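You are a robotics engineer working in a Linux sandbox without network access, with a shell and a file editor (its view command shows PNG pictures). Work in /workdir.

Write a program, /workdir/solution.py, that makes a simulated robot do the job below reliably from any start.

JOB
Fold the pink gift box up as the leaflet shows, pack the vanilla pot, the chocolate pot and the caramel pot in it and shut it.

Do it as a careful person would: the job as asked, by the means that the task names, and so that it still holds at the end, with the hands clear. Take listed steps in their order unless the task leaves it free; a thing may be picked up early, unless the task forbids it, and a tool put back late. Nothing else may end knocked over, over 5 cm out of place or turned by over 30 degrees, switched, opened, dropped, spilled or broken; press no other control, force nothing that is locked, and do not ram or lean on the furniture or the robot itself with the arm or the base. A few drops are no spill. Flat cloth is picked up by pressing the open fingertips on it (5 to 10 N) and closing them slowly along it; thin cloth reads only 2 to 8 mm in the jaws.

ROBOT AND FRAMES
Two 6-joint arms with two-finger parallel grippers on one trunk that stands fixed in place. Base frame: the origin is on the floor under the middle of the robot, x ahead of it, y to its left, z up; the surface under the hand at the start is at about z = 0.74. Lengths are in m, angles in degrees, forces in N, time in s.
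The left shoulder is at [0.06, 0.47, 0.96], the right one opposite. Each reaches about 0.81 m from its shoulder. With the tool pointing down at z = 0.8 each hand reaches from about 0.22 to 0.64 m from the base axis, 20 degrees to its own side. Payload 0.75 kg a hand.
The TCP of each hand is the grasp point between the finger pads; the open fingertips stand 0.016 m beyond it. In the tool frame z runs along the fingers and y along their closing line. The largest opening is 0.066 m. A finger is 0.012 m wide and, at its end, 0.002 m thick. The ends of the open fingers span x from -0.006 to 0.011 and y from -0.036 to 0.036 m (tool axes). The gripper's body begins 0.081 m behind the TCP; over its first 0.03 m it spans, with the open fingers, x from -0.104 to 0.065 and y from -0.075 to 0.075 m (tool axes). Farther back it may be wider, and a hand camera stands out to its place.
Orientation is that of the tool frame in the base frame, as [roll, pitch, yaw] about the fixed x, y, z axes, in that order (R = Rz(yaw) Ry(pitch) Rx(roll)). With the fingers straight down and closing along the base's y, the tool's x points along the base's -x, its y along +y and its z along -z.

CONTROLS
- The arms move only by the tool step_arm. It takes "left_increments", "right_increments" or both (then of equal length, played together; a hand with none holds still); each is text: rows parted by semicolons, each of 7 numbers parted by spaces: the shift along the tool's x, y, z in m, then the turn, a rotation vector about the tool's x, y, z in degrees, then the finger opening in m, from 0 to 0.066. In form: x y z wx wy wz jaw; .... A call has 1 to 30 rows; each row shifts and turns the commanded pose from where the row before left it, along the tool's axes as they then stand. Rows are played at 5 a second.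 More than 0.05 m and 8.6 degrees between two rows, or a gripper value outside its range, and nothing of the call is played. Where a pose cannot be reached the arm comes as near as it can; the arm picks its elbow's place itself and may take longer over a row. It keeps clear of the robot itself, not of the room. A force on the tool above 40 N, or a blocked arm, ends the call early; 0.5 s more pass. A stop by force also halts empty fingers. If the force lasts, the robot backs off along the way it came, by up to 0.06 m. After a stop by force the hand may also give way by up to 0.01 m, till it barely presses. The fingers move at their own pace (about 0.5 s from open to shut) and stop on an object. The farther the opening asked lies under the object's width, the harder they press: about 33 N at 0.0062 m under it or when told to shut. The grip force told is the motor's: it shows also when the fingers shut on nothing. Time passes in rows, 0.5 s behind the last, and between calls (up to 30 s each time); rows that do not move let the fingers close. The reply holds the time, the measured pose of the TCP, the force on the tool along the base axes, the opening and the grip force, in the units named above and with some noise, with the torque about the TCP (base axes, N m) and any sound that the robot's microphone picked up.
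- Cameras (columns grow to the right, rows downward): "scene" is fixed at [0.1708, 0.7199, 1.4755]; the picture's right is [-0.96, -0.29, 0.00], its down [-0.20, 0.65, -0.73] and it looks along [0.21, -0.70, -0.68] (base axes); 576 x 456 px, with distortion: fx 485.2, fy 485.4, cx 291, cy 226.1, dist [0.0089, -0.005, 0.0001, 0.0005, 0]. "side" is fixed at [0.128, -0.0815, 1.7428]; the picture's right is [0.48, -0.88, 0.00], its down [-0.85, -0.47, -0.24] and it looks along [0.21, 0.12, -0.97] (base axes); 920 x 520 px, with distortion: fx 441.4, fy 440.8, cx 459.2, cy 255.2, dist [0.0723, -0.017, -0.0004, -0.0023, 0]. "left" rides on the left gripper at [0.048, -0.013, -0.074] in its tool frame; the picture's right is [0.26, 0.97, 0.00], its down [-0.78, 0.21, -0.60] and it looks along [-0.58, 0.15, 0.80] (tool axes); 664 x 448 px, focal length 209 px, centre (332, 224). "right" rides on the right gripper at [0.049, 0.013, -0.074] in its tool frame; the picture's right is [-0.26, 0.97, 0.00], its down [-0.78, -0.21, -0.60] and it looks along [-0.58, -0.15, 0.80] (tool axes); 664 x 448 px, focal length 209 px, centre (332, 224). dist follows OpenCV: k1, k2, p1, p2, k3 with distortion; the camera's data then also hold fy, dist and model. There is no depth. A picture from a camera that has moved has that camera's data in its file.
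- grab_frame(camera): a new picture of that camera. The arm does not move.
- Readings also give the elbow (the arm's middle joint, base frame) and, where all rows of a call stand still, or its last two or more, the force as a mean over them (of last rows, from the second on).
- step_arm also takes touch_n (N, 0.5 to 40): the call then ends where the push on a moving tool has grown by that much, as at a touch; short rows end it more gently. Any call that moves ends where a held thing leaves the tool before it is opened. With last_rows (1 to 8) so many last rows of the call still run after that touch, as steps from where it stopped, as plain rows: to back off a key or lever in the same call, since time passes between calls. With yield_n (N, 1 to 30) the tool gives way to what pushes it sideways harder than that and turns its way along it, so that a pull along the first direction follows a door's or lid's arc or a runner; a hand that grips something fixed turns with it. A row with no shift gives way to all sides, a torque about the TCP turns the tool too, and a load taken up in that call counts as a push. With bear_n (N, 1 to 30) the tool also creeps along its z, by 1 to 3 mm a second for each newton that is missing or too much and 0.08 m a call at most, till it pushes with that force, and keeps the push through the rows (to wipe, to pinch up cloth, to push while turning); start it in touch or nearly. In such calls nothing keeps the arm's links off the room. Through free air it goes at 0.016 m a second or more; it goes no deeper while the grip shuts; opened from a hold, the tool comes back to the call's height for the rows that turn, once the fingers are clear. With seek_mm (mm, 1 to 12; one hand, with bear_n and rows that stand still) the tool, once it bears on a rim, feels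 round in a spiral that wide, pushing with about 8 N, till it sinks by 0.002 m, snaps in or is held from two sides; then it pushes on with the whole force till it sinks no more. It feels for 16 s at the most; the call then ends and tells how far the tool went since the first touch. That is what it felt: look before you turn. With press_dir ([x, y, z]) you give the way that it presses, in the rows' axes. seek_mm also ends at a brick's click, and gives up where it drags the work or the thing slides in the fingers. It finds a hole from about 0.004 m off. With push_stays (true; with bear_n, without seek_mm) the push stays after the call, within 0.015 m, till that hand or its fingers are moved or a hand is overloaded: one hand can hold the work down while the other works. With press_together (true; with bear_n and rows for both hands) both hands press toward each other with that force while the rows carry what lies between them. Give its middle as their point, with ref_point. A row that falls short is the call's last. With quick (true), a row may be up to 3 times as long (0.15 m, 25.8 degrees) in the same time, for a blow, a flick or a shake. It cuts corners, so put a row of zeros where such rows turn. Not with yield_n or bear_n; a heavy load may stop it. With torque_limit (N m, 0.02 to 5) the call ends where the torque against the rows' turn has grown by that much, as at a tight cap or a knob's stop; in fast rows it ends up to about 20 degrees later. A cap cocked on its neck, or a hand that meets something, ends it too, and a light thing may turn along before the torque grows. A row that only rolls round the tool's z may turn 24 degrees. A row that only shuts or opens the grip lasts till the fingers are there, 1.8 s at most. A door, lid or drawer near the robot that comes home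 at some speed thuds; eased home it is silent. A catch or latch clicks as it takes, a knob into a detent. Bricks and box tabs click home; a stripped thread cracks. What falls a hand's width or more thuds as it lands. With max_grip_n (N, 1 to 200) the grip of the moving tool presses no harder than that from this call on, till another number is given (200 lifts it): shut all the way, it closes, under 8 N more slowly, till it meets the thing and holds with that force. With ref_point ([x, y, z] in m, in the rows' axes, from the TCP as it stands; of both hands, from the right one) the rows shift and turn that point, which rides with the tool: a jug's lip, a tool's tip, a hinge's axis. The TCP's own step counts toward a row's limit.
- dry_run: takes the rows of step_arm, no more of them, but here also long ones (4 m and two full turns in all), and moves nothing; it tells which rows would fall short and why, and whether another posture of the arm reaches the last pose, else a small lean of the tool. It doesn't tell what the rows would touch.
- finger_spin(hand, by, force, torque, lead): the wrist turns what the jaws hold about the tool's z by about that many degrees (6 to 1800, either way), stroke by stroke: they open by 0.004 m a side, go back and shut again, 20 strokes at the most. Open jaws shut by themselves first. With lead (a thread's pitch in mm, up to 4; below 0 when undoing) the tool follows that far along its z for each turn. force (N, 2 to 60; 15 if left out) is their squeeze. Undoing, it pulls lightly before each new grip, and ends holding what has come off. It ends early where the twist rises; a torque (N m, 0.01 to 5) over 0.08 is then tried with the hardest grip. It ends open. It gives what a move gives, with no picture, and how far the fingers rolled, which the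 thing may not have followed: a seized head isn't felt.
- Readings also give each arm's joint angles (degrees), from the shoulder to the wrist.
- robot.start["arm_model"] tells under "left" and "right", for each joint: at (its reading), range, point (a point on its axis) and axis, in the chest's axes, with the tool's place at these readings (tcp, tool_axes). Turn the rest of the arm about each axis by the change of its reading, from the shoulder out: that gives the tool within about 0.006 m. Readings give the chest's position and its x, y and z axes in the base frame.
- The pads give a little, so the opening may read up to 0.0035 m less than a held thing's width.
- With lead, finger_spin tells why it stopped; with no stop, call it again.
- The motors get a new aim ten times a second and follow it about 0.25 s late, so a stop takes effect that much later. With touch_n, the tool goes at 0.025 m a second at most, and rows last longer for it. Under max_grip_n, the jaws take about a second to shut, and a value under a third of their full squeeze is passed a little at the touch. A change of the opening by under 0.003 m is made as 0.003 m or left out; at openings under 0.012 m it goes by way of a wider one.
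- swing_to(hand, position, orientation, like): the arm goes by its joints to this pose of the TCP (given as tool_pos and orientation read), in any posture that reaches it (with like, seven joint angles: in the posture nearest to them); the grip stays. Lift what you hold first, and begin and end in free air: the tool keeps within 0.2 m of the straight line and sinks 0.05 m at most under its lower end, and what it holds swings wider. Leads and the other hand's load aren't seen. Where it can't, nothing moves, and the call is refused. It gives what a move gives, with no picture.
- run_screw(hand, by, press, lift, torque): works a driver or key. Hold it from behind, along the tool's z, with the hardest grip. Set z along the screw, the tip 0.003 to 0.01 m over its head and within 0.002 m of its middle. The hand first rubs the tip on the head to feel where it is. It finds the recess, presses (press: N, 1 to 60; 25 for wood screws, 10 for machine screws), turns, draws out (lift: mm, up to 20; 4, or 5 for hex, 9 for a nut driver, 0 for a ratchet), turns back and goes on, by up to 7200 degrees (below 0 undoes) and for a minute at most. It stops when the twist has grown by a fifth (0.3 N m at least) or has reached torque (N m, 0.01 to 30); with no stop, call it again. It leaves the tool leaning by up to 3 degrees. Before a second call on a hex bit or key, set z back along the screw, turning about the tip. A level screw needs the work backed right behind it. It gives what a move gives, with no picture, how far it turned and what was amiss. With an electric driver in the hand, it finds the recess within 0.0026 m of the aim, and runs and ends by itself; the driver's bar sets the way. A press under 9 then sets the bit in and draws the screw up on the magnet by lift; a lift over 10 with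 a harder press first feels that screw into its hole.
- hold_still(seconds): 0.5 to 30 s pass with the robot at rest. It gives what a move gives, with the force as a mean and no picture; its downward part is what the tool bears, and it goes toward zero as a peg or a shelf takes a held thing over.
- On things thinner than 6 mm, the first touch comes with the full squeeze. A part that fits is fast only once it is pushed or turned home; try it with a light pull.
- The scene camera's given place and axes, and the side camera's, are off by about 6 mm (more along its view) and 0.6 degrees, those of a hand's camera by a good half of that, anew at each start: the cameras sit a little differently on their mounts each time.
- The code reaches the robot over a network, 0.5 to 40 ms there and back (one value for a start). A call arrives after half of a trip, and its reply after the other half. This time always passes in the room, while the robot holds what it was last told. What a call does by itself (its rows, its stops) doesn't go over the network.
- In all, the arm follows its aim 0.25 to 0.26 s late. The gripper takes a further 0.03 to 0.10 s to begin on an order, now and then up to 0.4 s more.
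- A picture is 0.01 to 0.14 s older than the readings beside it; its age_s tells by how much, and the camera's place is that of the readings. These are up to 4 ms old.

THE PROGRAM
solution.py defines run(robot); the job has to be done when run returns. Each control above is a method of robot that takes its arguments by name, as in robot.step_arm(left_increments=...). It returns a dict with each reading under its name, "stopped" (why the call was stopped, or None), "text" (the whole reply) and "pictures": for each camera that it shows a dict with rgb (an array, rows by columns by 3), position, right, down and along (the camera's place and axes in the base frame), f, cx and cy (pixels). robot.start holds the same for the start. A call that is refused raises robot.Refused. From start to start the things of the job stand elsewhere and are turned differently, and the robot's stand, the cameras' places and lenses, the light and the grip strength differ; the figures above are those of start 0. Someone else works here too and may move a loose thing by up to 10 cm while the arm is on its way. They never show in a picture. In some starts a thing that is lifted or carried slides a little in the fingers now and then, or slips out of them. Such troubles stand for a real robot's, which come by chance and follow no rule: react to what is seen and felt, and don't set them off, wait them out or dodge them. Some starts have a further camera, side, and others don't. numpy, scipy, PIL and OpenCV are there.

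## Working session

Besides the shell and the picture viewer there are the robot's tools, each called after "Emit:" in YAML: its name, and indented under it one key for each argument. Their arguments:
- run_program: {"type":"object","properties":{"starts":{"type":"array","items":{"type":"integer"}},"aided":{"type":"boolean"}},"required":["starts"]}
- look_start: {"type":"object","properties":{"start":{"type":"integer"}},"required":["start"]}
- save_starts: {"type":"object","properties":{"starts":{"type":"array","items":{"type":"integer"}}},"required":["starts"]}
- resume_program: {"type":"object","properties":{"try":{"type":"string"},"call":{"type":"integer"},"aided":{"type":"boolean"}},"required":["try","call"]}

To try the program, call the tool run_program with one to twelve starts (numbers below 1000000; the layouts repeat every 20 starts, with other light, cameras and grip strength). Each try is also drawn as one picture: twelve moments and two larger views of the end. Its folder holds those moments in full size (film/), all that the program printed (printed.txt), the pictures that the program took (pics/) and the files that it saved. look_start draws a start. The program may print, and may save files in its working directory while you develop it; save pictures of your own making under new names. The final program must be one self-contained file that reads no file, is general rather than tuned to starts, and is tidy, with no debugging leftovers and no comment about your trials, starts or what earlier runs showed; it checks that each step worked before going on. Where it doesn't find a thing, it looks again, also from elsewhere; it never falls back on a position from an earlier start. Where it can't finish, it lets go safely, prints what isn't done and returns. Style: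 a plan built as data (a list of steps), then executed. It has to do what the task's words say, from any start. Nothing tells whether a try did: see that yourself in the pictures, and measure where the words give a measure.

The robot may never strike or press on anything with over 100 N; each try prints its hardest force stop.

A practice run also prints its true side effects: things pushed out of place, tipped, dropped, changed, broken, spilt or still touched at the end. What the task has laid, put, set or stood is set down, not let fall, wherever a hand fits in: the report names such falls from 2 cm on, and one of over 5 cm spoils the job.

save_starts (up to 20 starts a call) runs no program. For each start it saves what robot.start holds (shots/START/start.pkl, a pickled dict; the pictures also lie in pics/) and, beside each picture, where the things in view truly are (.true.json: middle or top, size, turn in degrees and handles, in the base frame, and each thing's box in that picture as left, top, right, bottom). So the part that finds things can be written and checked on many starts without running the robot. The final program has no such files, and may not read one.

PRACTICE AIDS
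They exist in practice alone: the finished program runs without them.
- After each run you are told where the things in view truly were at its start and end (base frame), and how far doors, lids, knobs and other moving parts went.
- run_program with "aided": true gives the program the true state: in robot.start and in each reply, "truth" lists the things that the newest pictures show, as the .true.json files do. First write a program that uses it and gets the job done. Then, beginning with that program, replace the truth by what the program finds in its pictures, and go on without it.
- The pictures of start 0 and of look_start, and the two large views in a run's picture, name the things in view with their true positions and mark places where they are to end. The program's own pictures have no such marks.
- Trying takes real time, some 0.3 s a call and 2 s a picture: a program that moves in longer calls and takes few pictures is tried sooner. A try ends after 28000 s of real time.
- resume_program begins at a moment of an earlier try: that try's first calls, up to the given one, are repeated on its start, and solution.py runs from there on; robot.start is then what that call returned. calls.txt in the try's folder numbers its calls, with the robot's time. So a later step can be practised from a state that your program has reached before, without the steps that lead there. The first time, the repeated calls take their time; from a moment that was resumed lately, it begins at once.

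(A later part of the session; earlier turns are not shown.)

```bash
        job.approach(hand, aim(95, 66))
        job.engaged[hand] = "end"
        job.glide(hand, aim(70, 30), aim(20, 30))
        job.go(hand, aim(8, 30), aim(5, 12), aim(3, 12).pushing(min(push, 4)))
        job.go(hand, *[aim(3, 0).pushing(min(push, 6))] * 3, aim(2, 0).pushing(push), max_grip_n=200)


def hold_for_end(job, hand):
    """The other hand holds the box: by the back ear while no end is locked, then by the locked end."""
    if hand == LEFT:
        clamp_end(job, RIGHT)
    elif job.engaged[LEFT] != "ear":
        stand_wall(job, "back")


def raise_end(job, hand):
    """Scoop the inner wall up, pinch it and pull the outer wall up by it."""
    def scoop(angle):
        return end_aim(hand, ridge(np.interp(angle, [25, 63], [0, 4]), 5) + 54.3 * slope(angle) - 17 * slope(63), 30, 27)

    def pull(outer):
        inner = np.interp(outer, [4, 40, 80], [63, 75, 90])
        return end_aim(hand, ridge(outer, 5) + 39 * slope(inner), 0, 90 - inner)

    hold_for_end(job, hand)
    start = end_aim(hand, (230, 7), 30, 27)
    job.approach(hand, start.moved(w=100).opened(66))
    job.glide(hand, start.moved(w=15))
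    job.settle(hand, start)
    job.engaged[hand] = "pinch"
    job.go(hand, *[scoop(angle) for angle in ramp(22, 63, 4)],
           *[end_aim(hand, ridge(4, 5) + 39 * slope(63), width, 27) for width in (20, 10, 1)],
           pull(4), pull(4), pull(4), max_grip_n=200)
    if not 0.4 < job.width(hand) < 4:
        raise Trouble(f"the {hand} hand missed the inner wall")
    job.go(hand, *[pull(angle) for angle in ramp(4, 80, 4)])
    if hand == RIGHT:
        job.slide_box(CLOSING_PLACE, press=2)
        job.go(LEFT, job.here(LEFT).moved(w=-1).pushing(16))
    job.wait(SET_SECONDS)
    job.go(hand, *[pull(angle) for angle in ramp(80, 48, 6)], pull(48).opened(40))
    job.withdraw(hand, 40)
    job.inspect(hand, **{hand + " outer": 42, hand + " inner": 25})


def roll_over(job, hand):
    """Push the outer wall upright and the inner wall over and down, till both stand between the jaws."""
    def by_inner_tip(out, up, width, lean):
        return end_aim(hand, (out, up) + width * slope(-lean), width, lean)

    start = by_inner_tip(195, 72, 0, 25)
    job.travel(hand, start.moved(w=50))
    job.glide(hand, start)
    job.engaged[hand] = "push"
    for leg in ([(170, 74, 0, 25), (150, 84, 0, 27), (130, 90, 0, 30)], [(112, 91, 20, 36), (96, 87, 45, 44)],
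                [(83, 77, 54, 44), (74, 66, 46, 34)], [(69, 55, 41, 20), (69, 44, 39, 8)]):
        job.glide(hand, *[by_inner_tip(*place) for place in leg], step=6, swing=4)
    job.glide(hand, end_aim(hand, (107.5, 42), 32, -2))
    for name, angle, spread in (("outer", 88, 3), ("top", 18, 10), ("inner", 125, 10)):
        job.tracker.expect(f"{hand} {name}", angle, spread)
    job.look(hand)


def slide_down(job, hand, grip, push):
    """Clamp both walls lightly near the top and rub down: the inner wall goes along and bends the strip over."""
    def aim(height, force=0):
        return end_aim(hand, (106.5, height), 6.5, -2, force).opened(0)

    job.glide(hand, *[end_aim(hand, (107, 44), width, -2) for width in (28, 22, 16, 12, 9)], max_grip_n=grip)
    job.go(hand, *[aim(44)] * 14)
    clicks = job.clicks
    job.go(hand, aim(43, 8), aim(42, 16), step=1)
    for height in (41, 40, 39, 37, 35):
        if job.clicks == clicks:
            job.go(hand, *[aim(height, push)] * 6, step=1)


def roll_strip(job, hand, lean=56, height=38):
    """Lean far out, nip the strip's ridge against the outer wall, and roll the hand upright to turn the strip in."""
    def aim(lean, strip, gap=0, push=0):
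        width = (np.array([106, height]) - ridge(90, strip)) @ slope(-lean) + 0.75
        return end_aim(hand, (106, height), width + gap, lean, push)

    here = job.here(hand).point[2]
    loose = end_aim(hand, (106.5, here), 6, 0)
    job.go(hand, loose.opened(0), loose.opened(12), *[aim(angle, 30, 8) for angle in (5, 20, 42, lean)],
           step=6, swing=4, max_grip_n=22)
    job.glide(hand, aim(lean, 30, 8))
    job.go(hand, aim(lean, 30, 4), aim(lean, 30, 0, 2), *[aim(lean, 35, 0, 10).opened(0)] * 5)
    clicks = job.clicks
    for angle in ramp(lean, 12, 9):
        job.go(hand, aim(angle, min(95, 35 + 1.4 * (lean - angle)), 0, 10).opened(0), swing=2)
    if job.clicks == clicks:
        job.wait(6)
    last = end_aim(hand, (106, 40), 8, 12)
    job.go(hand, last.opened(0), last.opened(24), end_aim(hand, (103.3, 45), 0, 0).opened(30), max_grip_n=200)


def lock_end(job, hand):
    """Roll the inner wall over and work the strip round till the tab clicks into the floor."""
    hold_for_end(job, hand)
    clicks = job.clicks
    roll_over(job, hand)
    for grip, push in ((19, 26), (17, 24), (21, 26), (15, 24)):
        if job.clicks == clicks:
            slide_down(job, hand, grip, push)
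        if job.clicks == clicks:
            roll_strip(job, hand)
    job.withdraw(hand)
    if job.clicks > clicks:
        for name in ("front", "back", hand + " outer", hand + " front ear", hand + " back ear"):
            job.tracker.expect(name, 89.5, 0.7)
        job.tracker.expect(hand + " top", 94, 2)
        job.tracker.expect(hand + " inner", 85, 2)
        job.inspect(hand, **{hand + " outer": 89.5})
    else:
        job.inspect(hand, **{hand + " outer": 60, hand + " top": 40, hand + " inner": 80})
        raise Trouble("the tab has not clicked")


def slide_to_pots(job):
    """Take the box by both ends to where the right hand reaches all of its floor."""
    for hand in HANDS:
        clamp_end(job, hand, push=2)
    job.slide_box(PACKING_PLACE, press=2)
    for hand in HANDS:
        job.withdraw(hand, 100)
    job.park(LEFT)
    job.inspect(RIGHT)
    if norm(job.tracker.x[:2] - PACKING_PLACE) > 20 * MM:
        raise Trouble("the box has not come along")
EOF
cat > p7_pots.py <<'EOF'
from p6_ends import *


# ---------------------------------------------------------------- the pots

POTS = ("vanilla", "chocolate", "caramel")
CAP_HEIGHTS = TABLE_Z + POT_HEIGHT + np.array([BOARD_HEIGHT, 0])


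def caps_outside(job, picture, middle, reach):
    """Pot caps on the board or the table, best first; what only looks round on the card is left out."""
    tracker, caps = job.tracker, []
    eye, poses = tracker.eye(picture)[:3, 3], tracker.poses()
    found = [cap for z in CAP_HEIGHTS for cap in tracker.caps_in(picture, np.r_[middle[:2], z], reach)]
    for score, place, colour in sorted(found, key=lambda cap: -cap[0]):
        on_card = np.isfinite(ray_hits(poses, eye, place[None])).any()
        if score > 0.55 and not on_card and all(norm(place - other) > 35 * MM for _, other, _ in caps):
            caps.append((score, place, colour))
    return caps


def find_pots(job):
    """Find the three pots and tell them apart by their caps: vanilla is palest, chocolate darkest."""
    for shift in (None, (0, 0, 70), (-30, 70, 40), (60, 20, 70), (-60, 0, 100)):
        if shift:
            job.travel(RIGHT, job.parking(RIGHT).moved(*shift))
        caps = caps_outside(job, job.look(RIGHT), np.array([0.4, -0.17]), 0.2)[:3]
        if len(caps) == 3:
            caps.sort(key=lambda cap: cap[2][0] - cap[2][1])
            job.tracker.pots = {name: cap[1] for name, cap in zip(("chocolate", "caramel", "vanilla"), caps)}
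            return
    raise Trouble("not all three pots are in sight")


def sight_pot(job, name):
    """Look at a loose pot again. The others keep the caps that are still at their places; it gets the nearest left."""
    pots = job.tracker.pots
    places = [place for _, place, _ in caps_outside(job, job.look(RIGHT), pots[name], 0.13)]
    missing = []
    for pot in [name] + [other for other in POTS if other != name and other not in job.packed]:
        near = [i for i, place in enumerate(places) if norm(place - pots[pot]) < 20 * MM]
        if near:
            pots[pot] = places.pop(near[0])
        else:
            missing.append(pot)
    for pot in list(missing):
        if places:
            pots[pot] = places.pop(int(np.argmin([norm(place - pots[pot]) for place in places])))
            missing.remove(pot)
    return name not in missing


def cap_near(job, picture, place, reach):
    """The best cap close to a place, at about its height; None if there is none."""
    found = [cap for rise in (-9, -6, -3, 0, 3, 6) for cap in job.tracker.caps_in(picture, place + rise * MM * W, reach)]
    best = max(found, key=lambda cap: cap[0], default=None)
    return best[1] if best and best[0] > 0.55 else None


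def pot_aim(cap, axes):
    return Aim(cap - 9 * W + 8 * axes[:, 2], axes)


def best_grasp(job, name, lean):
    """The grasp, turned about the pot's axis, that the arm reaches and that leaves most room for the fingers."""
    tracker, chain = job.tracker, job.chains[RIGHT]
    cap = job.aim_at(frame(tracker.pots[name])).point
    points = np.vstack([tracker.faces()] + [place + POT_SKIN for pot, place in tracker.pots.items() if pot != name])

    def cost(spin):
        tool = job.spot(pot_aim(cap, turn(np.radians(spin) * W) @ tool_axes(90, lean))).pose @ inv(TIP)
        hover = frame(45 * MM * W) @ tool
        joints, miss = job.joints_for(RIGHT, hover @ TIP, chain.posture(hover))
        room = min(clearance(pose, 66 * MM, points) for pose in (tool, hover)) / MM
        return abs(spin) / 20 - min(room, 12) + 5 * miss / MM + max(20 - np.degrees(joints[4]), 0) / 2

    return pot_aim(cap, turn(np.radians(min(range(-90, 91, 15), key=cost)) * W) @ tool_axes(90, lean))


def pick_pot(job, name, lean):
    """Hover over the pot till two looks agree on its place, then grip and lift it."""
    pots, height = job.tracker.pots, 70
    for _ in range(8):
        job.travel(RIGHT, best_grasp(job, name, lean).moved(w=height).opened(66))
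        before = pots[name]
        if not sight_pot(job, name):
            height = min(height + 50, 170)
        elif height == 35 and norm((pots[name] - before)[:2]) < 3 * MM:
            break
        else:
            height = 35
    else:
        raise Trouble(f"the {name} pot is not in sight")
    grasp = pot_aim(job.aim_at(frame(pots[name])).point, job.here(RIGHT).axes)
    job.engaged[RIGHT] = "pot"
    job.glide(RIGHT, grasp.moved(w=25))
    job.settle(RIGHT, grasp, step=10)
    if job.gap_to(RIGHT, grasp) > 4:
        raise Trouble(f"the fingers don't get down beside the {name} pot")
    job.go(RIGHT, *[grasp.opened(jaw) for jaw in (58, 30, 30, 30, 30, 30)], max_grip_n=25)
    if not 44 < job.width(RIGHT) < 52:
        raise Trouble(f"the {name} pot is not between the fingers")
    job.go(RIGHT, grasp.moved(w=8), grasp.moved(w=72), step=12)
    return grasp.moved(w=72)


def pack_pot(job, name, u, lean):
    """Carry a pot in over the right end wall and set it down on the floor."""
    pots = job.tracker.pots
    job.park(LEFT)
    lifted = pick_pot(job, name, lean)
    axes, goal = tool_axes(90, lean), np.array([u, 1, (CARD + POT_HEIGHT) / MM])
    above = pot_aim(goal, axes).moved(w=75)
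    job.glide(RIGHT, Aim((max(lifted.point[0], 190), above.point[1], above.point[2]), axes), above)
    pots[name] = job.spot(Aim(job.here(RIGHT).point + goal - pot_aim(goal, axes).point, axes)).pose[:3, 3]
    cap = cap_near(job, job.look(RIGHT), pots[name], 8 * MM)
    if job.width(RIGHT) < 44:
        raise Trouble(f"the {name} pot has left the fingers")
    held = job.here(RIGHT).point - job.aim_at(frame(pots[name] if cap is None else cap)).point
    down = Aim(goal + held, axes)
    job.settle(RIGHT, down.moved(w=50))
    job.glide(RIGHT, down.moved(w=10))
    job.go(RIGHT, down, down.moved(w=-2).pushing(3), step=3)
    job.go(RIGHT, *[job.here(RIGHT).opened(56)] * 4)
    job.go(RIGHT, down.moved(w=30), down.moved(w=85), step=12)
    job.engaged[RIGHT] = None
    pots[name] = job.spot(Aim(goal, axes)).pose[:3, 3]
    cap = cap_near(job, job.look(RIGHT), pots[name], 12 * MM)
    if cap is None:
        raise Trouble(f"the {name} pot is not seen standing in the box")
    pots[name] = cap
    job.packed.append(name)
EOF
cat > p8_lid.py <<'EOF'
from p7_pots import *


# ---------------------------------------------------------------- the lid

def lid_frame(angle):
    """The lid's hinge, the way along the lid from it, and its inner side."""
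    return np.array([0, 51, 56.55]), W * cos(angle) - V * sin(angle), -W * sin(angle) - V * cos(angle)


def wing_frame(hand, lid, angle):
    """A point on a wing's hinge, the way out along the wing, and its outer side."""
    foot, along, inner = lid_frame(lid)
    out = SIDE[hand] * U
    return foot + 97.5 * out + 67 * along, out * cos(angle) + inner * sin(angle), out * sin(angle) - inner * cos(angle)


def fold_wings(job):
    """Pinch both wings and fold first one, then the other well past square."""
    def aim(hand, lid, angle):
        point, out, _ = wing_frame(hand, lid, angle)
        return Aim(point + 29 * out, axes_from(cos(35) * lid_frame(lid)[1] + sin(35) * out, out), 0)

    def present(hand):
        return aim(hand, job.angle("lid"), job.angle(hand + " wing"))

    for hand in HANDS:
        job.approach(hand, present(hand).back(60).opened(66))
    job.engaged = dict.fromkeys(HANDS, "pinch")
    for length in (30, 0, 0):
        job.both({hand: [present(hand).back(length).opened(40)] for hand in HANDS}, free=True)
    job.pinch(HANDS, present)
    state = job.angle("lid"), job.angle("left wing"), job.angle("right wing")
    for goal in ((-17, 55, 55), (-12, 115, 55), (-12, 55, 55), (-12, 55, 115), (-17, 68, 68)):
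        job.both({hand: [aim(hand, angles[0], angles[1 + i]) for angles in ramp(state, goal, 5)]
                  for i, hand in enumerate(HANDS)})
        state = goal
        if max(goal) > 90:
            job.wait(6)
    job.both({hand: [aim(hand, -17, 68).opened(jaw).back(length) for jaw, length in ((10, 0), (30, 0), (30, 60), (66, 70))]
              for hand in HANDS})
    job.engaged = dict.fromkeys(HANDS)
    job.look(*HANDS, folds={"lid": -24, "left wing": 68, "right wing": 68})


def fold_tuck(job):
    """Pinch the tuck flap and fold it well past square, leaning the lid back to keep within the wrist's range."""
    def aim(lid, angle):
        foot, along, _ = lid_frame(lid)
        out = lid_frame(lid + angle)[1]
        return Aim(foot + 99.2 * along - 50 * U + 39 * out, axes_from(out - U, U), 0)

    job.park(RIGHT)
    job.approach(LEFT, aim(job.angle("lid"), job.angle("tuck")).back(60).opened(66))
    lid, start = job.angle("lid"), job.angle("tuck")
    job.engaged[LEFT] = "pinch"
    job.settle(LEFT, aim(lid, start).back(30).opened(40), aim(lid, start).opened(40))
    job.pinch([LEFT], lambda _: aim(lid, start))
    job.go(LEFT, *[aim(np.interp(angle, [0, 45, 112], [lid, lid - 10, -70]), angle) for angle in ramp(start, 112, 5)])
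    job.wait(6)
    job.go(LEFT, *[aim(*both) for both in ramp((-70, 112), (-33, 65), 5)])
    job.withdraw(LEFT, 55)
    job.tracker.loosen(3 * MM)
    job.inspect(LEFT, lid=-33, tuck=64)


def behind_lid(lid, twist):
    """The left hand with one fingertip behind the lid; with less twist the other one comes in on the wing."""
    foot, along, inner = lid_frame(lid)
    axes = tool_axes(90 - twist, -35, 6)
    return Aim(foot + 60 * along - 2.5 * inner - 82 * U - 21 * jaw_line(axes, V), axes, 42)


def enter_wings(job, end=50):
    """Swing the lid forward with both wings pressed in, till they are inside the end walls. The left hand stays."""
    def on_wing(lid, angle, gap=0):
        point, out, outer = wing_frame(RIGHT, lid, angle)
        return Aim(point + 34 * out + (3 + gap) * outer, tool_axes(0, 36, 8), 0)

    job.park(RIGHT)
    upright = behind_lid(0, 65)
    job.approach(LEFT, upright.moved(-50, 110, 45).opened(66))
    job.glide(LEFT, upright.moved(0, 110, -6))
    job.engaged[LEFT] = "lid"
    job.glide(LEFT, upright.moved(0, 30, -6), behind_lid(5, 65), step=8)
    job.tracker.expect("lid", 0, 5)
    job.approach(RIGHT, on_wing(5, 68, 20).back(50).opened(66))
    job.engaged[RIGHT] = "push"
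    job.glide(RIGHT, on_wing(5, 68, 10))
    state = 5, 65, 60
    for goal in ((8, 25, 100), (20, 25, 100), (35, 25, 100), (end, 42, 85)):
        states = ramp(state, goal, 4)
        job.both({LEFT: [behind_lid(lid, twist) for lid, twist, _ in states],
                  RIGHT: [on_wing(lid, wing) for lid, _, wing in states]}, free=True)
        state = goal
    job.go(RIGHT, on_wing(end, 85, 20), on_wing(end, 85, 40).moved(w=70).opened(66))
    job.engaged[RIGHT] = None
    job.look(RIGHT, "scene", folds={"lid": end - 6, "left wing": 88, "right wing": 88})


def enter_tuck(job, end=72):
    """Squeeze lid and tuck flap together between the fingertips, and lower them till the flap is inside the front wall."""
    def aim(lid, angle):
        foot, along, inner = lid_frame(lid)
        _, out, under = lid_frame(lid + angle)
        corner = foot + 99.2 * along + 22 * U
        on_lid, on_flap = corner - 36 * along - 0.75 * inner, corner + 27 * out - 0.75 * under
        return Aim((on_lid + on_flap) / 2, axes_from(cos(10) * np.cross(U, unit(on_lid - on_flap)) + sin(10) * U, U),
                   norm(on_lid - on_flap))

    def by_lid_finger(lid, jaw):
        foot, along, inner = lid_frame(lid)
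        axes = tool_axes(90, 10, np.interp(lid, [69, 90], [-22, -12]))
        return Aim(foot + 22 * U + 63 * along - 0.75 * inner - jaw / 2 * jaw_line(axes, V), axes, jaw)

    if job.engaged[LEFT] != "lid":
        enter_wings(job)
    job.approach(RIGHT, aim(50, job.angle("tuck")).back(60).opened(66))
    start = job.angle("tuck")
    job.glide(RIGHT, aim(50, start).back(15).opened(66))
    job.engaged[RIGHT] = "lid"
    job.glide(RIGHT, aim(50, start).opened(66), aim(50, start))
    job.park(LEFT)
    state = 50, start
    for goal in ((50, 85), (50, 102), (50, 119), (56, 119), (64, 117), (end, 113), (end, 113)):
        job.glide(RIGHT, *[aim(*both) for both in ramp(state, goal, 4)])
        state = goal
    job.glide(RIGHT, by_lid_finger(end, 50), by_lid_finger(end, 66))
    job.glide(RIGHT, *[by_lid_finger(lid, 66) for lid in ramp(end, 82, 3)])
    job.inspect(RIGHT, lid=78, tuck=99)


def press_lid(job):
    """Press the lid's front edge down flush with the walls."""
    aim = Aim(np.array([15, -36, 58]), tool_axes(90, 10, -3), 0)
    job.travel(RIGHT, aim.moved(w=50))
    job.engaged[RIGHT] = "push"
    job.go(RIGHT, aim.moved(w=12), aim.moved(w=2).pushing(1), step=4)
    job.go(RIGHT, aim.pushing(3), *[aim.moved(w=-1).pushing(5)] * 10, step=2)
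    job.withdraw(RIGHT, 80)
    for hand in HANDS:
        job.park(hand)
    job.wait(SET_SECONDS)
    job.look(*HANDS, "scene", folds={"lid": 90, "tuck": 90})
EOF
cat > p9_plan.py <<'EOF'
from p8_lid import *


# ---------------------------------------------------------------- the plan

# least: the angles that these folds must be seen to keep before the step counts as done.
Step = namedtuple("Step", "text action arguments least tries", defaults=((), {}, 3))

PLAN = [
    Step("find the blank", find_blank),
    Step("find the pots", find_pots),
    Step("slide the blank between the hands", drag_blank),
    Step("start the front wall", pry, ("front", (-40, -106.8), -V, 38, 12), {"front": 11}, 8),
    Step("raise the front wall", fold_front, (), {"front": 72}),
    Step("start the left wing", pry, ("left wing", (-146.8, 169), -U, 28, 6), {"left wing": 11}, 8),
    Step("start the left end", pry, ("left inner", (-221, 22), -U, 42, 6), {"left inner": 14}, 8),
    Step("start the right end", pry, ("right inner", (221, -22), U, 42, 6), {"right inner": 14}, 8),
    Step("lift the back wall", raise_back, (), {"back": 30}),
    Step("raise the back wall", crease_back, (), {"back": 64}),
    *[Step(f"fold in the {hand} {wall} ear", fold_ear, (hand, wall), {f"{hand} {wall} ear": 72})
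      for hand in HANDS for wall in ("back", "front")],
    Step("stand the front wall upright", stand_wall, ("front",), {"front": 81}),
    Step("raise the right end wall", raise_end, (RIGHT,), {"right outer": 28}),
    Step("lock the right end wall", lock_end, (RIGHT,), {"right outer": 85}),
    Step("raise the left end wall", raise_end, (LEFT,), {"left outer": 28}),
    Step("lock the left end wall", lock_end, (LEFT,), {"left outer": 85}),
    Step("slide the box to the pots", slide_to_pots),
    Step("pack the vanilla pot", pack_pot, ("vanilla", -51, 28)),
    Step("pack the chocolate pot", pack_pot, ("chocolate", 3, 18)),
    Step("pack the caramel pot", pack_pot, ("caramel", 57, 8)),
    Step("fold the lid's wings", fold_wings, (), {"left wing": 52, "right wing": 52}),
    Step("fold the tuck flap", fold_tuck, (), {"tuck": 48}),
    Step("put the wings inside the end walls", enter_wings, (), {"lid": 33, "left wing": 80, "right wing": 80}),
    Step("put the tuck flap inside the front wall", enter_tuck, (), {"lid": 66, "tuck": 88}),
    Step("press the lid shut", press_lid, (), {"lid": 87}),
]


def let_go(job):
    """Take both hands off the box, whatever they were doing."""
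    for hand in HANDS:
        for action in (job.withdraw, job.park):
            try:
                action(hand)
            except Trouble as trouble:
                print(f"  while letting go: {trouble}")


def carry_out(job, step):
    """Try a step till it is seen to have worked; False if it never is."""
    for _ in range(step.tries):
        try:
            step.action(job, *step.arguments)
        except Trouble as trouble:
            print(f"  {step.text}: {trouble}")
            let_go(job)
            job.tracker.loosen(5 * MM)
            job.look(*HANDS, "scene", folds={name: job.angle(name) for name in step.least})
            continue
        short = [name for name, least in step.least.items() if job.angle(name) < least]
        if not short:
            return True
        print(f"  {step.text}: not folded far enough: {', '.join(short)}")
    return False


def run(robot):
    job = Worker(robot)
    for number, step in enumerate(PLAN):
        if not carry_out(job, step):
            let_go(job)
            print("Not done:", "; ".join(left.text for left in PLAN[number:]))
            return
        print("Done:", step.text)
EOF
cat > ../dev/lab.py <<'EOF'
"""Debug harness: logs estimate against truth, marks step boundaries, resumes. The program itself never sees the truth."""
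import sys,pickle,glob,time,traceback,os
sys.path.insert(0,'/workdir/src')
import p9_plan as P
from p9_plan import *
np.set_printoptions(suppress=True,linewidth=220,precision=1)
def tname(n): return n.replace('pink gift box ','').replace(' flap','').replace('wall top','top').replace('lid wing','wing').replace(' wall','')
def short(n): return {'front':'F','back':'B','lid':'L','tuck':'T'}.get(n) or ''.join(w[0] for w in n.split())
def overlay(tr,p):
    im=np.clip((p.rgb[...,::-1]/255.)**.8*255,0,255).astype(np.uint8).copy()
    if p.clear is None: p.clear=tr.clear_view(p)
    e=cv2.Canny((p.clear*255).astype(np.uint8),50,100)>0; im[e]=(0,160,255)
    point,pixel,across,panel,on=tr.rims_in_view(p)
    for q,o in zip(pixel,on): cv2.circle(im,tuple(int(round(a*16)) for a in q),12,(255,255,0) if o else (0,255,0),-1,cv2.LINE_AA,4)
    return cv2.rotate(im,cv2.ROTATE_180) if p.camera in HANDS else im
class Spy:
    def __init__(s,robot): s.r=robot; s.start=robot.start; s.Refused=robot.Refused; s.n=0; s.th={}; s.shown={}; s.seen=[]; s.note(robot.start)
    def note(s,r):
        if 'truth' in r: s.seen=[]
        for t in r.get('truth',[]): n=tname(t['name']); s.th[n]=t; s.seen.append(n)
    def __getattr__(s,k):
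        f=getattr(s.r,k)
        def g(**kw):
            try: r=f(**kw)
            except s.Refused as e: s.n+=1; say(s.n,'REFUSED',k,str(e)[:150]); raise
            s.n+=1; s.note(r)
            extra=[l for l in r['text'].split('\n') if not l.startswith(('clock','left','right','chest','stops so'))]
            if extra and k!='grab_frame': say(s.n,'TEXT',[e[:130] for e in extra])
            return r
        return g
    def news(s):
        out=[]; b=s.th.get('pink gift box')
        if b:
            v=np.r_[np.array(b['centre'])*1000,b['yaw'],b['tilt']]
            if np.abs(v-s.shown.get('box',0)).max()>1.5: s.shown['box']=v; out.append('box %d,%d,%d %d t%d'%tuple(v.round()))
        for n in sorted(s.th):
            t=s.th[n]
            if 'now' in t and abs(t['now']-s.shown.get(n,0))>1.5: s.shown[n]=t['now']; out.append('%s=%.0f'%(short(n),t['now']))
            if n.endswith(' pot'):
                v=np.r_[np.array(t['centre'])*1000,t['tilt']]
                if np.abs(v-s.shown.get(n,0)).max()>2.5: s.shown[n]=v; out.append(n[:3]+' %d,%d,%d t%d'%tuple(v.round()))
        return ' '.join(out)
OUT=[None]
def say(*a): print(*a,file=OUT[0])
def caller():
    for f in traceback.extract_stack()[::-1]:
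        if any(k in f.filename for k in('p5_','p6_','p7_','p8_','p9_')): return '%s:%d'%(f.name,f.lineno)
    return ''
class Lab(Worker):
    def play(s,paths,free=False,**kw):
        try: Worker.play(s,paths,free,**kw)
        finally:
            D=s.tracker.desk(); txt=[]
            for h in paths:
                a=s.arms[h]; g=inv(D)@s.tracker.tool(h,paths[h][-1][0])@TIP; t=inv(D)@s.tip(h); Q=np.degrees([p[0] for p in paths[h]])
                txt.append(h[0]+' %.0f,%.0f,%.0f'%tuple(g[:3,3]/MM)+' e%.1f,%.1f,%.1f'%tuple((t-g)[:3,3]/MM)+' j%.1f/%.0f'%(a.width/MM,a.grip)+(' F%.0f,%.0f,%.0f'%tuple(D[:3,:3].T@a.force) if a.push.any() else '')+(' q5=%.0f'%Q[:,4].min() if Q[:,4].min()<12 else '')+(' q3=%.0f'%Q[:,2].min() if Q[:,2].min()<27 else ''))
            say(s.robot.n,caller(),*txt,'|',s.robot.news())
    def straight_path(s,*a,**k):
        path,miss=Worker.straight_path(s,*a,**k)
        if miss>.001: say('MISS %.1f'%(miss/MM),caller())
        return path,miss
    def picture(s,c):
        p=Worker.picture(s,c); p.n=s.robot.n; s.fresh.append(p); return p
    def look(s,*cams,folds=None):
        s.fresh=[]; pre=pickle.dumps(s.tracker); r=Worker.look(s,*cams,folds=folds); s.report(pre,folds); return r
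    def report(s,pre=None,folds=None):
        tr=s.tracker; th=s.robot.th; txt=[]
        for p in s.fresh: cv2.imwrite('ov_%03d_%s.jpg'%(p.n,p.camera),overlay(tr,p)); txt.append('%s %d/%d'%(p.camera[0],p.matches.sum(),len(p.matches)))
        if pre: pickle.dump((pre,folds,[(p.camera,cv2.imencode('.png',p.rgb)[1],{k:getattr(p,k) for k in('joints','jaws','told','focal','centre','lens')}) for p in s.fresh],{n:th[n] for n in s.robot.seen}),open('look_%03d.pkl'%s.robot.n,'wb'))
        if 'pink gift box' in th:
            b=th['pink gift box']; txt.append('err %.0f,%.0f,%.1f'%(*((tr.x[:2]-b['centre'][:2])/MM),np.degrees(tr.x[5])-b['yaw']))
            txt+=['%s %.0f%s(%.0f)'%(short(n),tr.angle(n),'!!' if abs(tr.angle(n)-th[n]['now'])>7 else '',th[n]['now']) for n in INDEX if n in th and n!='floor' and (n in (folds or ()) or (n in s.robot.seen and abs(tr.angle(n)-th[n]['now'])>4))]
        else: txt+=['box %.0f,%.0f,%.0f'%(*(tr.x[:2]/MM),np.degrees(tr.x[5]))]+['%s %.0f'%(short(n),tr.angle(n)) for n in folds or ()]
        say(s.robot.n,'look',caller(),*txt,'|',s.robot.news()); s.fresh=[]
def main(robot,resume=None,last=None,first=None,extra=None):
    OUT[0]=open('out.txt','w',buffering=1); spy=Spy(robot); states={}; Lab.fresh=[]; P.print=lambda *a:(say('>>',*a),print(*a))
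    if resume:
        states=pickle.load(open(glob.glob(f'/workdir/runs/{resume[0]}*/states.pkl')[0],'rb')); st,th,k=pickle.loads(states[resume[1]])
        job=Lab.__new__(Lab); job.__dict__.update(st); job.robot=spy; job.reply=robot.start; spy.n=resume[1]; spy.th={**th,**spy.th}; states={c:v for c,v in states.items() if c<=resume[1]}
    else: job=Lab(spy); k=0
    if first is not None: k=first
    if extra: return extra(job)
    for i in range(k,len(PLAN) if last is None else last+1):
        step=PLAN[i]; states[spy.n]=pickle.dumps(({a:v for a,v in job.__dict__.items() if a not in('robot','reply','fresh')},spy.th,i)); pickle.dump(states,open('states.pkl','wb'))
        say('== STEP',i,step.text,'@',spy.n,time.strftime('%M:%S'))
        try: ok=carry_out(job,step)
        except Exception: say(traceback.format_exc()); return
        if job.fresh: job.report()
        if step.action in(find_pots,pack_pot): say('pots',*[n[:3]+' %.0f,%.0f,%.0f'%tuple((p-spy.th[n+' pot']['centre'])/MM-(0,0,21.5)) for n,p in job.tracker.pots.items() if n+' pot' in spy.th])
        if not ok: say('== FAILED',i,step.text); let_go(job); return
    states[spy.n]=pickle.dumps(({a:v for a,v in job.__dict__.items() if a not in('robot','reply','fresh')},spy.th,i+1)); pickle.dump(states,open('states.pkl','wb'))
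    say('== END @',spy.n,time.strftime('%M:%S'))
EOF
cat > ../solution.py <<'EOF'
import sys; sys.path.insert(0,'/workdir/dev')
import lab
def run(robot): lab.main(robot,last=9)
EOF
cd ../dev; python -c "import lab"; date
```

```text
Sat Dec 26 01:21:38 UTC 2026
```

Emit:
run_program:
  starts: [6]
  aided: true

```text
start 6: the program ran to its end; ended at 385 s after 168 calls; force stops 1, the hardest at 45 N; side effects: none; picture: runs/089_start6/film.png
truly, at the start (base frame, m): pink gift box middle [0.35, 0.163, 0.741], turned -108.0 degrees; vanilla pot middle [0.341, -0.184, 0.771], turned -87.0 degrees; pink gift box inside top [0.354, 0.161, 0.742], turned -108.0 degrees; chocolate pot middle [0.428, -0.161, 0.771], turned -75.0 degrees; caramel pot middle [0.515, -0.138, 0.771], turned -63.0 degrees; pink gift box front wall middle [0.275, 0.187, 0.741], turned to 0.0 degrees (shut 90.0, open 0.0); pink gift box back wall middle [0.425, 0.138, 0.741], turned to -0.0 degrees (shut 90.0, open 0.0); pink gift box right outer wall middle [0.308, 0.035, 0.741], turned to -0.0 degrees (shut 90.0, open 0.0); pink gift box right front ear middle [0.237, 0.068, 0.741], turned to -0.0 degrees (shut 90.0, open 0.0); pink gift box right back ear middle [0.384, 0.019, 0.741], turned to 0.0 degrees (shut 90.0, open 0.0); pink gift box right wall top middle [0.299, 0.007, 0.741], turned to -0.0 degrees (shut 90.0, open 0.0); pot board middle [0.428, -0.161, 0.745], turned -75.0 degrees; pink gift box right inner wall middle [0.289, -0.022, 0.741], turned to -0.0 degrees (shut 90.0, open 0.0); pink gift box lid middle [0.499, 0.113, 0.741], turned to -0.0 degrees (shut 90.0, open 0.0); pink gift box left outer wall middle [0.392, 0.29, 0.741],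 turned to -0.0 degrees (shut 90.0, open 0.0); pink gift box right lid wing middle [0.463, 0.001, 0.741], turned to 0.0 degrees (shut 90.0, open 0.0)
truly, at the end (base frame, m): pink gift box middle [0.377, 0.177, 0.741], turned -95.0 degrees; vanilla pot middle [0.341, -0.184, 0.771], turned -87.0 degrees; pink gift box inside top [0.381, 0.177, 0.742], turned -95.0 degrees; chocolate pot middle [0.428, -0.161, 0.771], turned -75.0 degrees; caramel pot middle [0.515, -0.138, 0.771], turned -63.0 degrees; pink gift box left lid wing middle [0.482, 0.286, 0.836], turned to 12.6 degrees (shut 90.0, open 0.0); pink gift box left back ear middle [0.445, 0.297, 0.767], turned to -1.3 degrees (shut 90.0, open 0.0); pink gift box left inner wall middle [0.394, 0.368, 0.753], turned to 24.9 degrees (shut 90.0, open 0.0); pink gift box left wall top middle [0.392, 0.341, 0.741], turned to 0.8 degrees (shut 90.0, open 0.0); pink gift box tuck flap middle [0.525, 0.164, 0.886], turned to -0.2 degrees (shut 90.0, open 0.0); pink gift box left outer wall middle [0.389, 0.311, 0.741], turned to 0.0 degrees (shut 90.0, open 0.0); pink gift box lid middle [0.473, 0.169, 0.832], turned to -32.0 degrees (shut 90.0, open 0.0); pink gift box left front ear middle [0.332, 0.307, 0.767], turned to -8.5 degrees (shut 90.0, open 0.0); pink gift box back wall middle [0.433, 0.172, 0.769], turned to 78.3 degrees (shut 90.0, open 0.0); pot board middle [0.428, -0.161, 0.745], turned -75.0 degrees; pink gift box right inner wall middle [0.36, -0.015, 0.749], turned to 17.0 degrees (shut 90.0, open 0.0)
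truly, parts that move: pink gift box front wall turns from 90 (shut) to 0 (open) degrees: 0 at the start, 0 to 147 on the way, 86.3 at the end; pink gift box back wall turns from 90 (shut) to 0 (open) degrees: -0 at the start, -0.1 to 143.2 on the way, 78.3 at the end; pink gift box right outer wall turns from 90 (shut) to 0 (open) degrees: -0 at the start, -2.3 to 0.3 on the way, 0.3 at the end; pink gift box right front ear turns from 90 (shut) to 0 (open) degrees: -0 at the start, -21.6 to 0.1 on the way, -8.6 at the end; pink gift box right back ear turns from 90 (shut) to 0 (open) degrees: 0 at the start, 0 to 0.2 on the way, 0.2 at the end; pink gift box right wall top turns from 90 (shut) to 0 (open) degrees: -0 at the start, -5.8 to 8.5 on the way, -1.2 at the end; pink gift box right inner wall turns from 90 (shut) to 0 (open) degrees: -0 at the start, -0 to 48.3 on the way, 17 at the end; pink gift box lid turns from 90 (shut) to 0 (open) degrees: -0 at the start, -55.7 to 6.8 on the way, -32 at the end
  start the left wing: not folded far enough: left wing
  start the left wing: not folded far enough: left wing
  lift the back wall: stopped in row 9 (left hand): the force on the tool passed its limit at 45 N (the readings are from after the stop); the commanded pose is now the measured one
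```

```bash
cd /workdir; d=$(ls -d runs/* | tail -1); cut -c1-170 $d/out.txt | head -150; head $d/printed.txt
```

```text
== STEP 0 find the blank @ 2 22:16
5 look  l 261/264 r 137/144 s 362/366 err -3,-3,-0.3 | box 350,163,741 -108 t0 car 515,-138,771 t0 cho 428,-161,771 t0 van 341,-184,771 t0
== STEP 1 find the pots @ 5 22:21
6 look find_pots:27 r 138/143 err -2,-3,-0.3 | 
pots cho 2,-3,-9 car 4,-2,-9 van 0,-4,-9
== STEP 2 slide the blank between the hands @ 6 22:27
7 drag_blank:35 l -185,15,101 e1.5,0.2,-0.4 j66.0/0 r 185,15,102 e1.0,0.1,-1.4 j66.0/0 | 
9 look drag_blank:37 l 122/145 r 184/207 err -5,-0,-0.0 | 
10 drag_blank:35 l -185,15,26 e-0.5,-0.5,0.1 j66.0/0 r 185,15,27 e-0.7,-0.3,0.4 j66.0/0 | 
12 look drag_blank:37 l 108/111 r 116/151 err -6,0,0.2 | 
13 drag_blank:44 l -185,15,13 e-1.3,-0.9,-1.0 j0.0/20 r 185,15,14 e-0.2,-0.0,-0.4 j0.0/22 | 
14 drag_blank:45 l -185,15,1 e0.0,-1.0,-1.5 j0.0/20 F-0,1,12 r 185,15,2 e0.4,0.7,0.7 j0.0/22 F-1,-0,10 | 
15 drag_blank:46 l -193,-46,-0 e-0.4,1.9,0.4 j0.0/20 F-2,-1,0 r 159,69,2 e3.5,3.5,0.1 j0.0/22 F8,-2,12 | box 354,173,741 -92 t0
16 drag_blank:47 l -185,15,16 e1.0,-0.2,0.0 j0.0/20 r 185,15,16 e-0.9,2.4,2.1 j0.0/22 | 
17 drag_blank:35 l -185,15,101 e0.3,0.7,-1.7 j66.0/0 r 185,15,101 e1.0,0.8,1.4 j66.0/0 | 
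19 look drag_blank:37 l 107/129 r 194/214 err -7,1,0.1 | 
20 drag_blank:35 l -185,15,26 e0.2,-0.3,0.5 j66.0/0 r 185,15,26 e-1.1,0.7,1.6 j66.0/0 | 
22 look drag_blank:37 l 109/112 r 116/150 err -7,1,0.2 | 
== STEP 3 start the front wall @ 22 23:11
23 pry:62 r 75,25,101 e-1.4,-2.7,0.6 j0.0/22 | 
24 pry:62 r 75,25,15 e1.2,1.9,1.9 j0.0/22 | 
25 pry:62 r 75,25,1 e2.1,2.1,1.0 j0.0/22 F-4,3,24 | 
26 pry:66 l -40,-76,49 e0.9,0.5,-1.0 j66.0/0 | 
27 look pry:66 l 80/82 err -8,1,0.5 | 
28 pry:67 l -40,-76,8 e-1.7,-1.7,1.0 j66.0/0 | 
29 pry:67 l -40,-76,8 e-1.0,-0.2,-0.8 j66.0/0 | 
30 pry:67 l -40,-76,8 e-0.1,0.6,-0.7 j66.0/0 | 
31 pry:69 l -40,-76,-1 e0.6,0.3,0.1 j66.0/0 F-3,-0,30 | 
33 pry:75 l -40,-72,8 e1.1,-4.2,-0.3 j58.1/10 F-5,-9,27 | F=17
34 pry:75 l -40,-64,18 e1.2,-8.8,0.5 j53.0/10 F-5,-11,28 | F=40
35 pry:75 l -40,-64,18 e1.2,-8.7,0.4 j53.0/10 F-2,-6,34 | 
36 pry:79 l -40,-76,70 e2.9,0.5,1.5 j66.0/0 | F=18
38 look pry:82 l 78/81 s 282/283 err -8,-0,0.1 F 19(18) | 
== STEP 4 raise the front wall @ 38 24:50
39 fold_front:104 l 22,-78,72 e1.7,-1.2,-0.1 j66.0/0 | 
40 look fold_front:104 l 105/121 err -8,-0,0.7 | 
41 fold_front:106 l 22,-78,26 e1.2,0.3,-0.2 j66.0/0 | 
42 fold_front:107 l 22,-78,11 e-0.1,-0.4,-0.3 j66.0/0 | 
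43 fold_front:109 l 22,-71,11 e-0.7,1.8,1.0 j66.0/0 F-3,-3,2 | 
45 fold_front:110 l 22,18,26 e0.7,-1.5,0.7 j66.0/0 F-3,-6,9 | F=145 lfe=-12 rfe=-12
47 fold_front:112 l 22,-23,45 e0.2,0.9,0.7 j66.0/0 | F=87 lfe=-9 rfe=-9
48 fold_front:115 l -2,-26,112 e0.3,0.2,0.6 j66.0/0 | 
50 look fold_front:115 l 147/152 s 265/266 err -9,-0,0.1 F 87(87) rfe -4(-9) | 
== STEP 5 start the left wing @ 50 26:09
51 pry:66 l -116,169,49 e-2.0,-0.5,0.5 j66.0/0 | 
52 look pry:66 l 73/77 err -7,0,0.1 rfe -4(-9) | 
53 pry:67 l -116,169,8 e-0.9,0.7,2.6 j66.0/0 | 
54 pry:67 l -116,169,8 e-0.8,0.1,-0.9 j66.0/0 | 
55 pry:67 l -116,169,8 e-0.1,-1.0,-0.9 j66.0/0 | 
56 pry:69 l -116,169,-1 e0.3,-0.4,-1.2 j66.0/0 F-1,-6,23 | 
58 pry:75 l -113,169,8 e9.7,-0.6,-4.3 j41.1/0 F2,-1,17 | 
59 pry:79 l -116,169,70 e-0.2,3.0,2.5 j66.0/0 | 
61 look pry:82 l 78/84 s 292/293 err -8,0,-0.0 lw 3(0) rfe -4(-9) | 
>>   start the left wing: not folded far enough: left wing
62 pry:66 l -116,169,49 e0.7,1.5,1.7 j66.0/0 | 
63 look pry:66 l 74/79 err -7,1,0.1 rfe -4(-9) | 
64 pry:67 l -116,169,8 e1.7,0.8,0.2 j66.0/0 | 
65 pry:67 l -116,169,8 e0.4,0.4,-0.8 j66.0/0 | 
66 pry:67 l -116,169,8 e-0.6,-1.4,-0.7 j66.0/0 | 
67 pry:69 l -116,169,-1 e-0.7,-0.8,-1.4 j66.0/0 F-0,1,27 | 
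69 pry:75 l -113,169,8 e4.4,-1.1,-3.3 j48.3/0 F1,1,20 | lw=3
70 pry:75 l -109,169,15 e5.0,-1.0,-5.7 j42.5/0 F1,-3,17 | 
71 pry:79 l -116,169,70 e-3.3,1.8,2.2 j66.0/0 | 
73 look pry:82 l 77/82 s 295/295 err -8,1,-0.0 lw 7(3) rfe -4(-9) | 
>>   start the left wing: not folded far enough: left wing
74 pry:66 l -116,169,49 e-2.1,0.2,-0.5 j66.0/0 | 
75 look pry:66 l 71/77 err -7,1,0.1 rfe -4(-9) | 
76 pry:67 l -116,169,8 e-0.9,-0.2,-1.3 j66.0/0 | 
77 pry:67 l -116,169,8 e-1.2,1.8,0.7 j66.0/0 | 
78 pry:67 l -116,169,8 e0.5,0.3,1.6 j66.0/0 | 
79 pry:69 l -116,169,-1 e0.0,-1.6,-1.3 j65.6/0 F0,1,25 | 
81 pry:75 l -113,169,8 e-0.5,-1.7,-1.6 j60.5/5 F-5,-10,24 | lw=23
82 pry:75 l -109,169,15 e-0.9,-1.4,-2.1 j58.1/5 F-3,-5,22 | lw=42
83 pry:75 l -109,169,15 e-0.8,-1.5,-2.1 j58.1/5 F-3,-3,24 | 
84 pry:79 l -116,169,70 e-3.0,0.2,1.4 j64.9/0 | lw=20
86 look pry:82 l 75/82 s 291/292 err -8,1,-0.1 lw 16(20) rfe -4(-9) | 
== STEP 6 start the left end @ 86 30:11
87 pry:66 l -190,22,49 e-0.9,-0.8,0.8 j64.9/0 | 
88 look pry:66 l 87/87 err -8,2,-0.1 rfe -4(-9) | 
89 pry:67 l -190,22,8 e0.6,0.0,1.4 j64.9/0 | 
90 pry:67 l -190,22,8 e-1.0,-0.6,-0.5 j64.9/0 | 
91 pry:67 l -190,22,8 e-1.0,-0.4,-0.5 j64.9/0 | 
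92 pry:69 l -190,22,-1 e-0.8,-1.5,-0.7 j64.9/0 F-1,-1,25 | 
94 pry:75 l -187,22,8 e-2.3,-1.5,-1.1 j61.2/6 F-4,-8,26 | li=10 lt=9
95 pry:75 l -177,22,20 e-4.4,-1.4,0.0 j57.5/6 F-5,-6,26 | li=50 lt=2
96 pry:75 l -177,22,20 e-4.4,-1.4,-0.1 j57.5/6 F-1,-1,29 | 
97 pry:79 l -190,22,70 e-1.6,1.1,-0.5 j64.3/0 | li=25
99 look pry:82 l 75/76 s 294/294 err -8,1,-0.2 li 25(25) rfe -4(-9) | 
== STEP 7 start the right end @ 99 31:21
100 pry:64 r 103,14,66 e1.0,0.3,-2.4 j16.0/0 | box 352,172,741 -93 t0
101 pry:64 r 326,-25,180 e0.5,-0.8,-0.8 j65.6/0 | 
102 pry:66 l 190,-22,49 e-1.7,-4.1,-1.3 j64.3/0 | 
103 look pry:66 l 154/179 err -6,2,0.6 rfe -4(-9) | 
104 pry:67 l 190,-22,8 e-2.9,-1.7,-0.7 j64.3/0 | 
105 pry:67 l 190,-22,8 e-0.5,0.0,-0.9 j64.3/0 | 
106 pry:67 l 190,-22,8 e-0.5,0.0,-0.9 j64.3/0 | 
107 pry:69 l 190,-22,-1 e1.0,0.1,1.1 j64.3/0 F9,5,30 | rt=2
109 pry:75 l 188,-22,8 e0.4,-0.4,0.6 j60.5/6 F10,7,13 | ri=10 rt=8
110 pry:75 l 178,-22,20 e2.6,-0.8,1.7 j56.4/5 F2,-1,24 | box 354,173,741 -94 t0 ri=46 rt=4
111 pry:75 l 178,-22,20 e2.4,-0.9,1.5 j56.4/4 F1,-1,25 | ri=48 rt=2
112 pry:79 l 190,-22,70 e0.5,-3.0,-0.6 j63.9/0 | box 355,178,741 -94 t0 ri=24
114 look pry:82 l 199/236 s 315/316 err -8,1,0.3 rt -5(1) ri 32!!(24) | 
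== STEP 8 lift the back wall @ 114 32:18
116 raise_back:131 r 75,-8,101 e207.7,19.3,68.7 j0.0/22 | 
118 raise_back:131 r 75,-8,101 e205.9,19.9,69.6 j0.0/22 | 
119 raise_back:131 r 75,-8,15 e202.3,3.7,158.4 j0.0/22 | 
121 raise_back:131 r 75,-8,1 e200.1,4.8,175.3 j0.0/22 F4,-2,-4 | 
122 raise_back:133 l -150,166,65 e343.9,-179.8,4.3 j63.9/0 | 
123 REFUSED swing_to it found no way there; nothing moved
125 raise_back:133 l -150,166,65 e344.1,-180.1,4.2 j59.8/0 | 
126 look raise_back:133 l 174/201 err -8,1,0.3 rt -5(1) ri 32!!(24) | 
127 TEXT ['the left wrist leant on something, up to 4 N', 'stopped in row 9 (left hand): the force on the tool passed its limit at 45 N (the readings are from after the s
128 raise_back:133 l -150,166,65 e325.5,-131.5,-55.9 j59.8/0 | box 374,177,742 -95 t1 ri=8 ro=-2 rt=-5
>>   lift the back wall: stopped in row 9 (left hand): the force on the tool passed its limit at 45 N (the readings are from after the stop); the commanded pose is now th
129 let_go:44 l -208,-51,160 e3.4,0.5,3.1 j66.0/0 | ri=17 ro=0 rt=-1
131 let_go:44 r 284,-5,247 e-3.7,-74.0,233.0 j16.0/0 | 
132 let_go:44 r 331,-16,180 e-48.4,-61.4,301.3 j16.0/0 | 
134 let_go:44 r 331,-16,180 e0.4,-0.7,-2.4 j66.0/0 | 
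137 look carry_out:58 l 227/232 r 74/103 s 349/365 err -9,2,0.2 B -1(-0) rt -7(-1) ri 31!!(17) | 
138 raise_back:131 r 75,-8,101 e-0.1,-0.3,0.5 j0.0/21 | 
139 raise_back:131 r 75,-8,15 e1.7,-0.7,-2.6 j0.0/22 | 
140 raise_back:131 r 75,-8,1 e-0.3,0.8,0.3 j0.0/21 F-2,1,23 | 
142 raise_back:133 l -150,166,65 e-2.3,3.1,-0.9 j59.8/0 | 
143 look raise_back:133 l 222/262 err -7,2,0.2 rt -7(-1) ri 30!!(17) | 
144 raise_back:134 l -142,166,30 e3.0,-1.0,1.4 j59.8/0 | 
145 raise_back:134 l -142,166,30 e-0.9,1.2,0.4 j59.8/0 | 
146 raise_back:134 l -142,166,30 e-0.3,0.6,-0.3 j59.8/0 | 
147 raise_back:136 l -62,166,30 e-15.8,1.3,-4.7 j60.5/2 | B=2 lw=36 T=-3
148 raise_back:137 l -72,22,115 e-0.7,-1.4,-0.7 j59.8/0 | B=91 lw=21 L=7 T=-0
150 raise_back:139 l -131,103,110 e-1.2,0.2,-0.6 j59.8/0 | B=47
151 raise_back:141 l -195,101,140 e-0.3,-0.3,-4.0 j66.0/0 | 
153 look raise_back:141 l 194/206 s 289/291 err -7,1,0.3 B 46(47) rt -8(-1) ri 30!!(17) | 
== STEP 9 raise the back wall @ 153 34:28
154 crease_back:151 l -153,142,99 e3.5,-1.9,0.2 j59.8/0 | L=1
155 look crease_back:151 l 101/119 err -6,1,0.2 rt -8(-1) ri 29!!(17) | 
156 crease_back:154 l -84,103,56 e0.1,-0.1,-3.0 j49.6/0 | 
157 crease_back:154 l -84,103,56 e0.3,-0.7,-0.8 j49.6/0 | 
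158 crease_back:155 l -84,103,56 e-0.1,1.8,1.2 j1.0/28 | B=45 lw=7 L=4
159 crease_back:156 l -84,33,66 e-3.2,7.3,9.4 j1.0/28 | box 371,178,741 -94 t0 B=102 lw=5 L=-40
160 crease_back:157 r 100,-22,65 e0.3,-0.5,-0.8 j16.0/0 | box 368,177,742 -94 t0 B=100
161 crease_back:157 r 332,-25,180 e-1.1,0.3,0.4 j66.0/0 | box 366,177,742 -95 t0 L=-38
162 crease_back:158 l -84,4,48 e1.5,2.0,10.1 j1.0/28 | box 372,176,741 -97 t0 B=142 lbe=-2 lw=7 L=-55
164 crease_back:160 l -84,64,72 e0.8,2.4,2.3 j1.0/28 | box 378,175,741 -96 t0 B=90 L=-39
165 crease_back:161 l -160,106,124 e-1.3,1.5,-0.6 j17.0/0 | box 377,177,741 -95 t0 B=78 lw=13 L=-32
166 crease_back:164 l -161,108,124 e-0.3,0.7,0.1 j66.0/0 | 
168 look crease_back:164 l 268/270 s 296/298 err -7,1,0.2 B 80(78) L -34(-32) ri 27!!(17) | 
== END @ 168 36:33
  start the left wing: not folded far enough: left wing
  start the left wing: not folded far enough: left wing
  lift the back wall: stopped in row 9 (left hand): the force on the tool passed its limit at 45 N (the readings are from after the stop); the commanded pose is now the measured one
```

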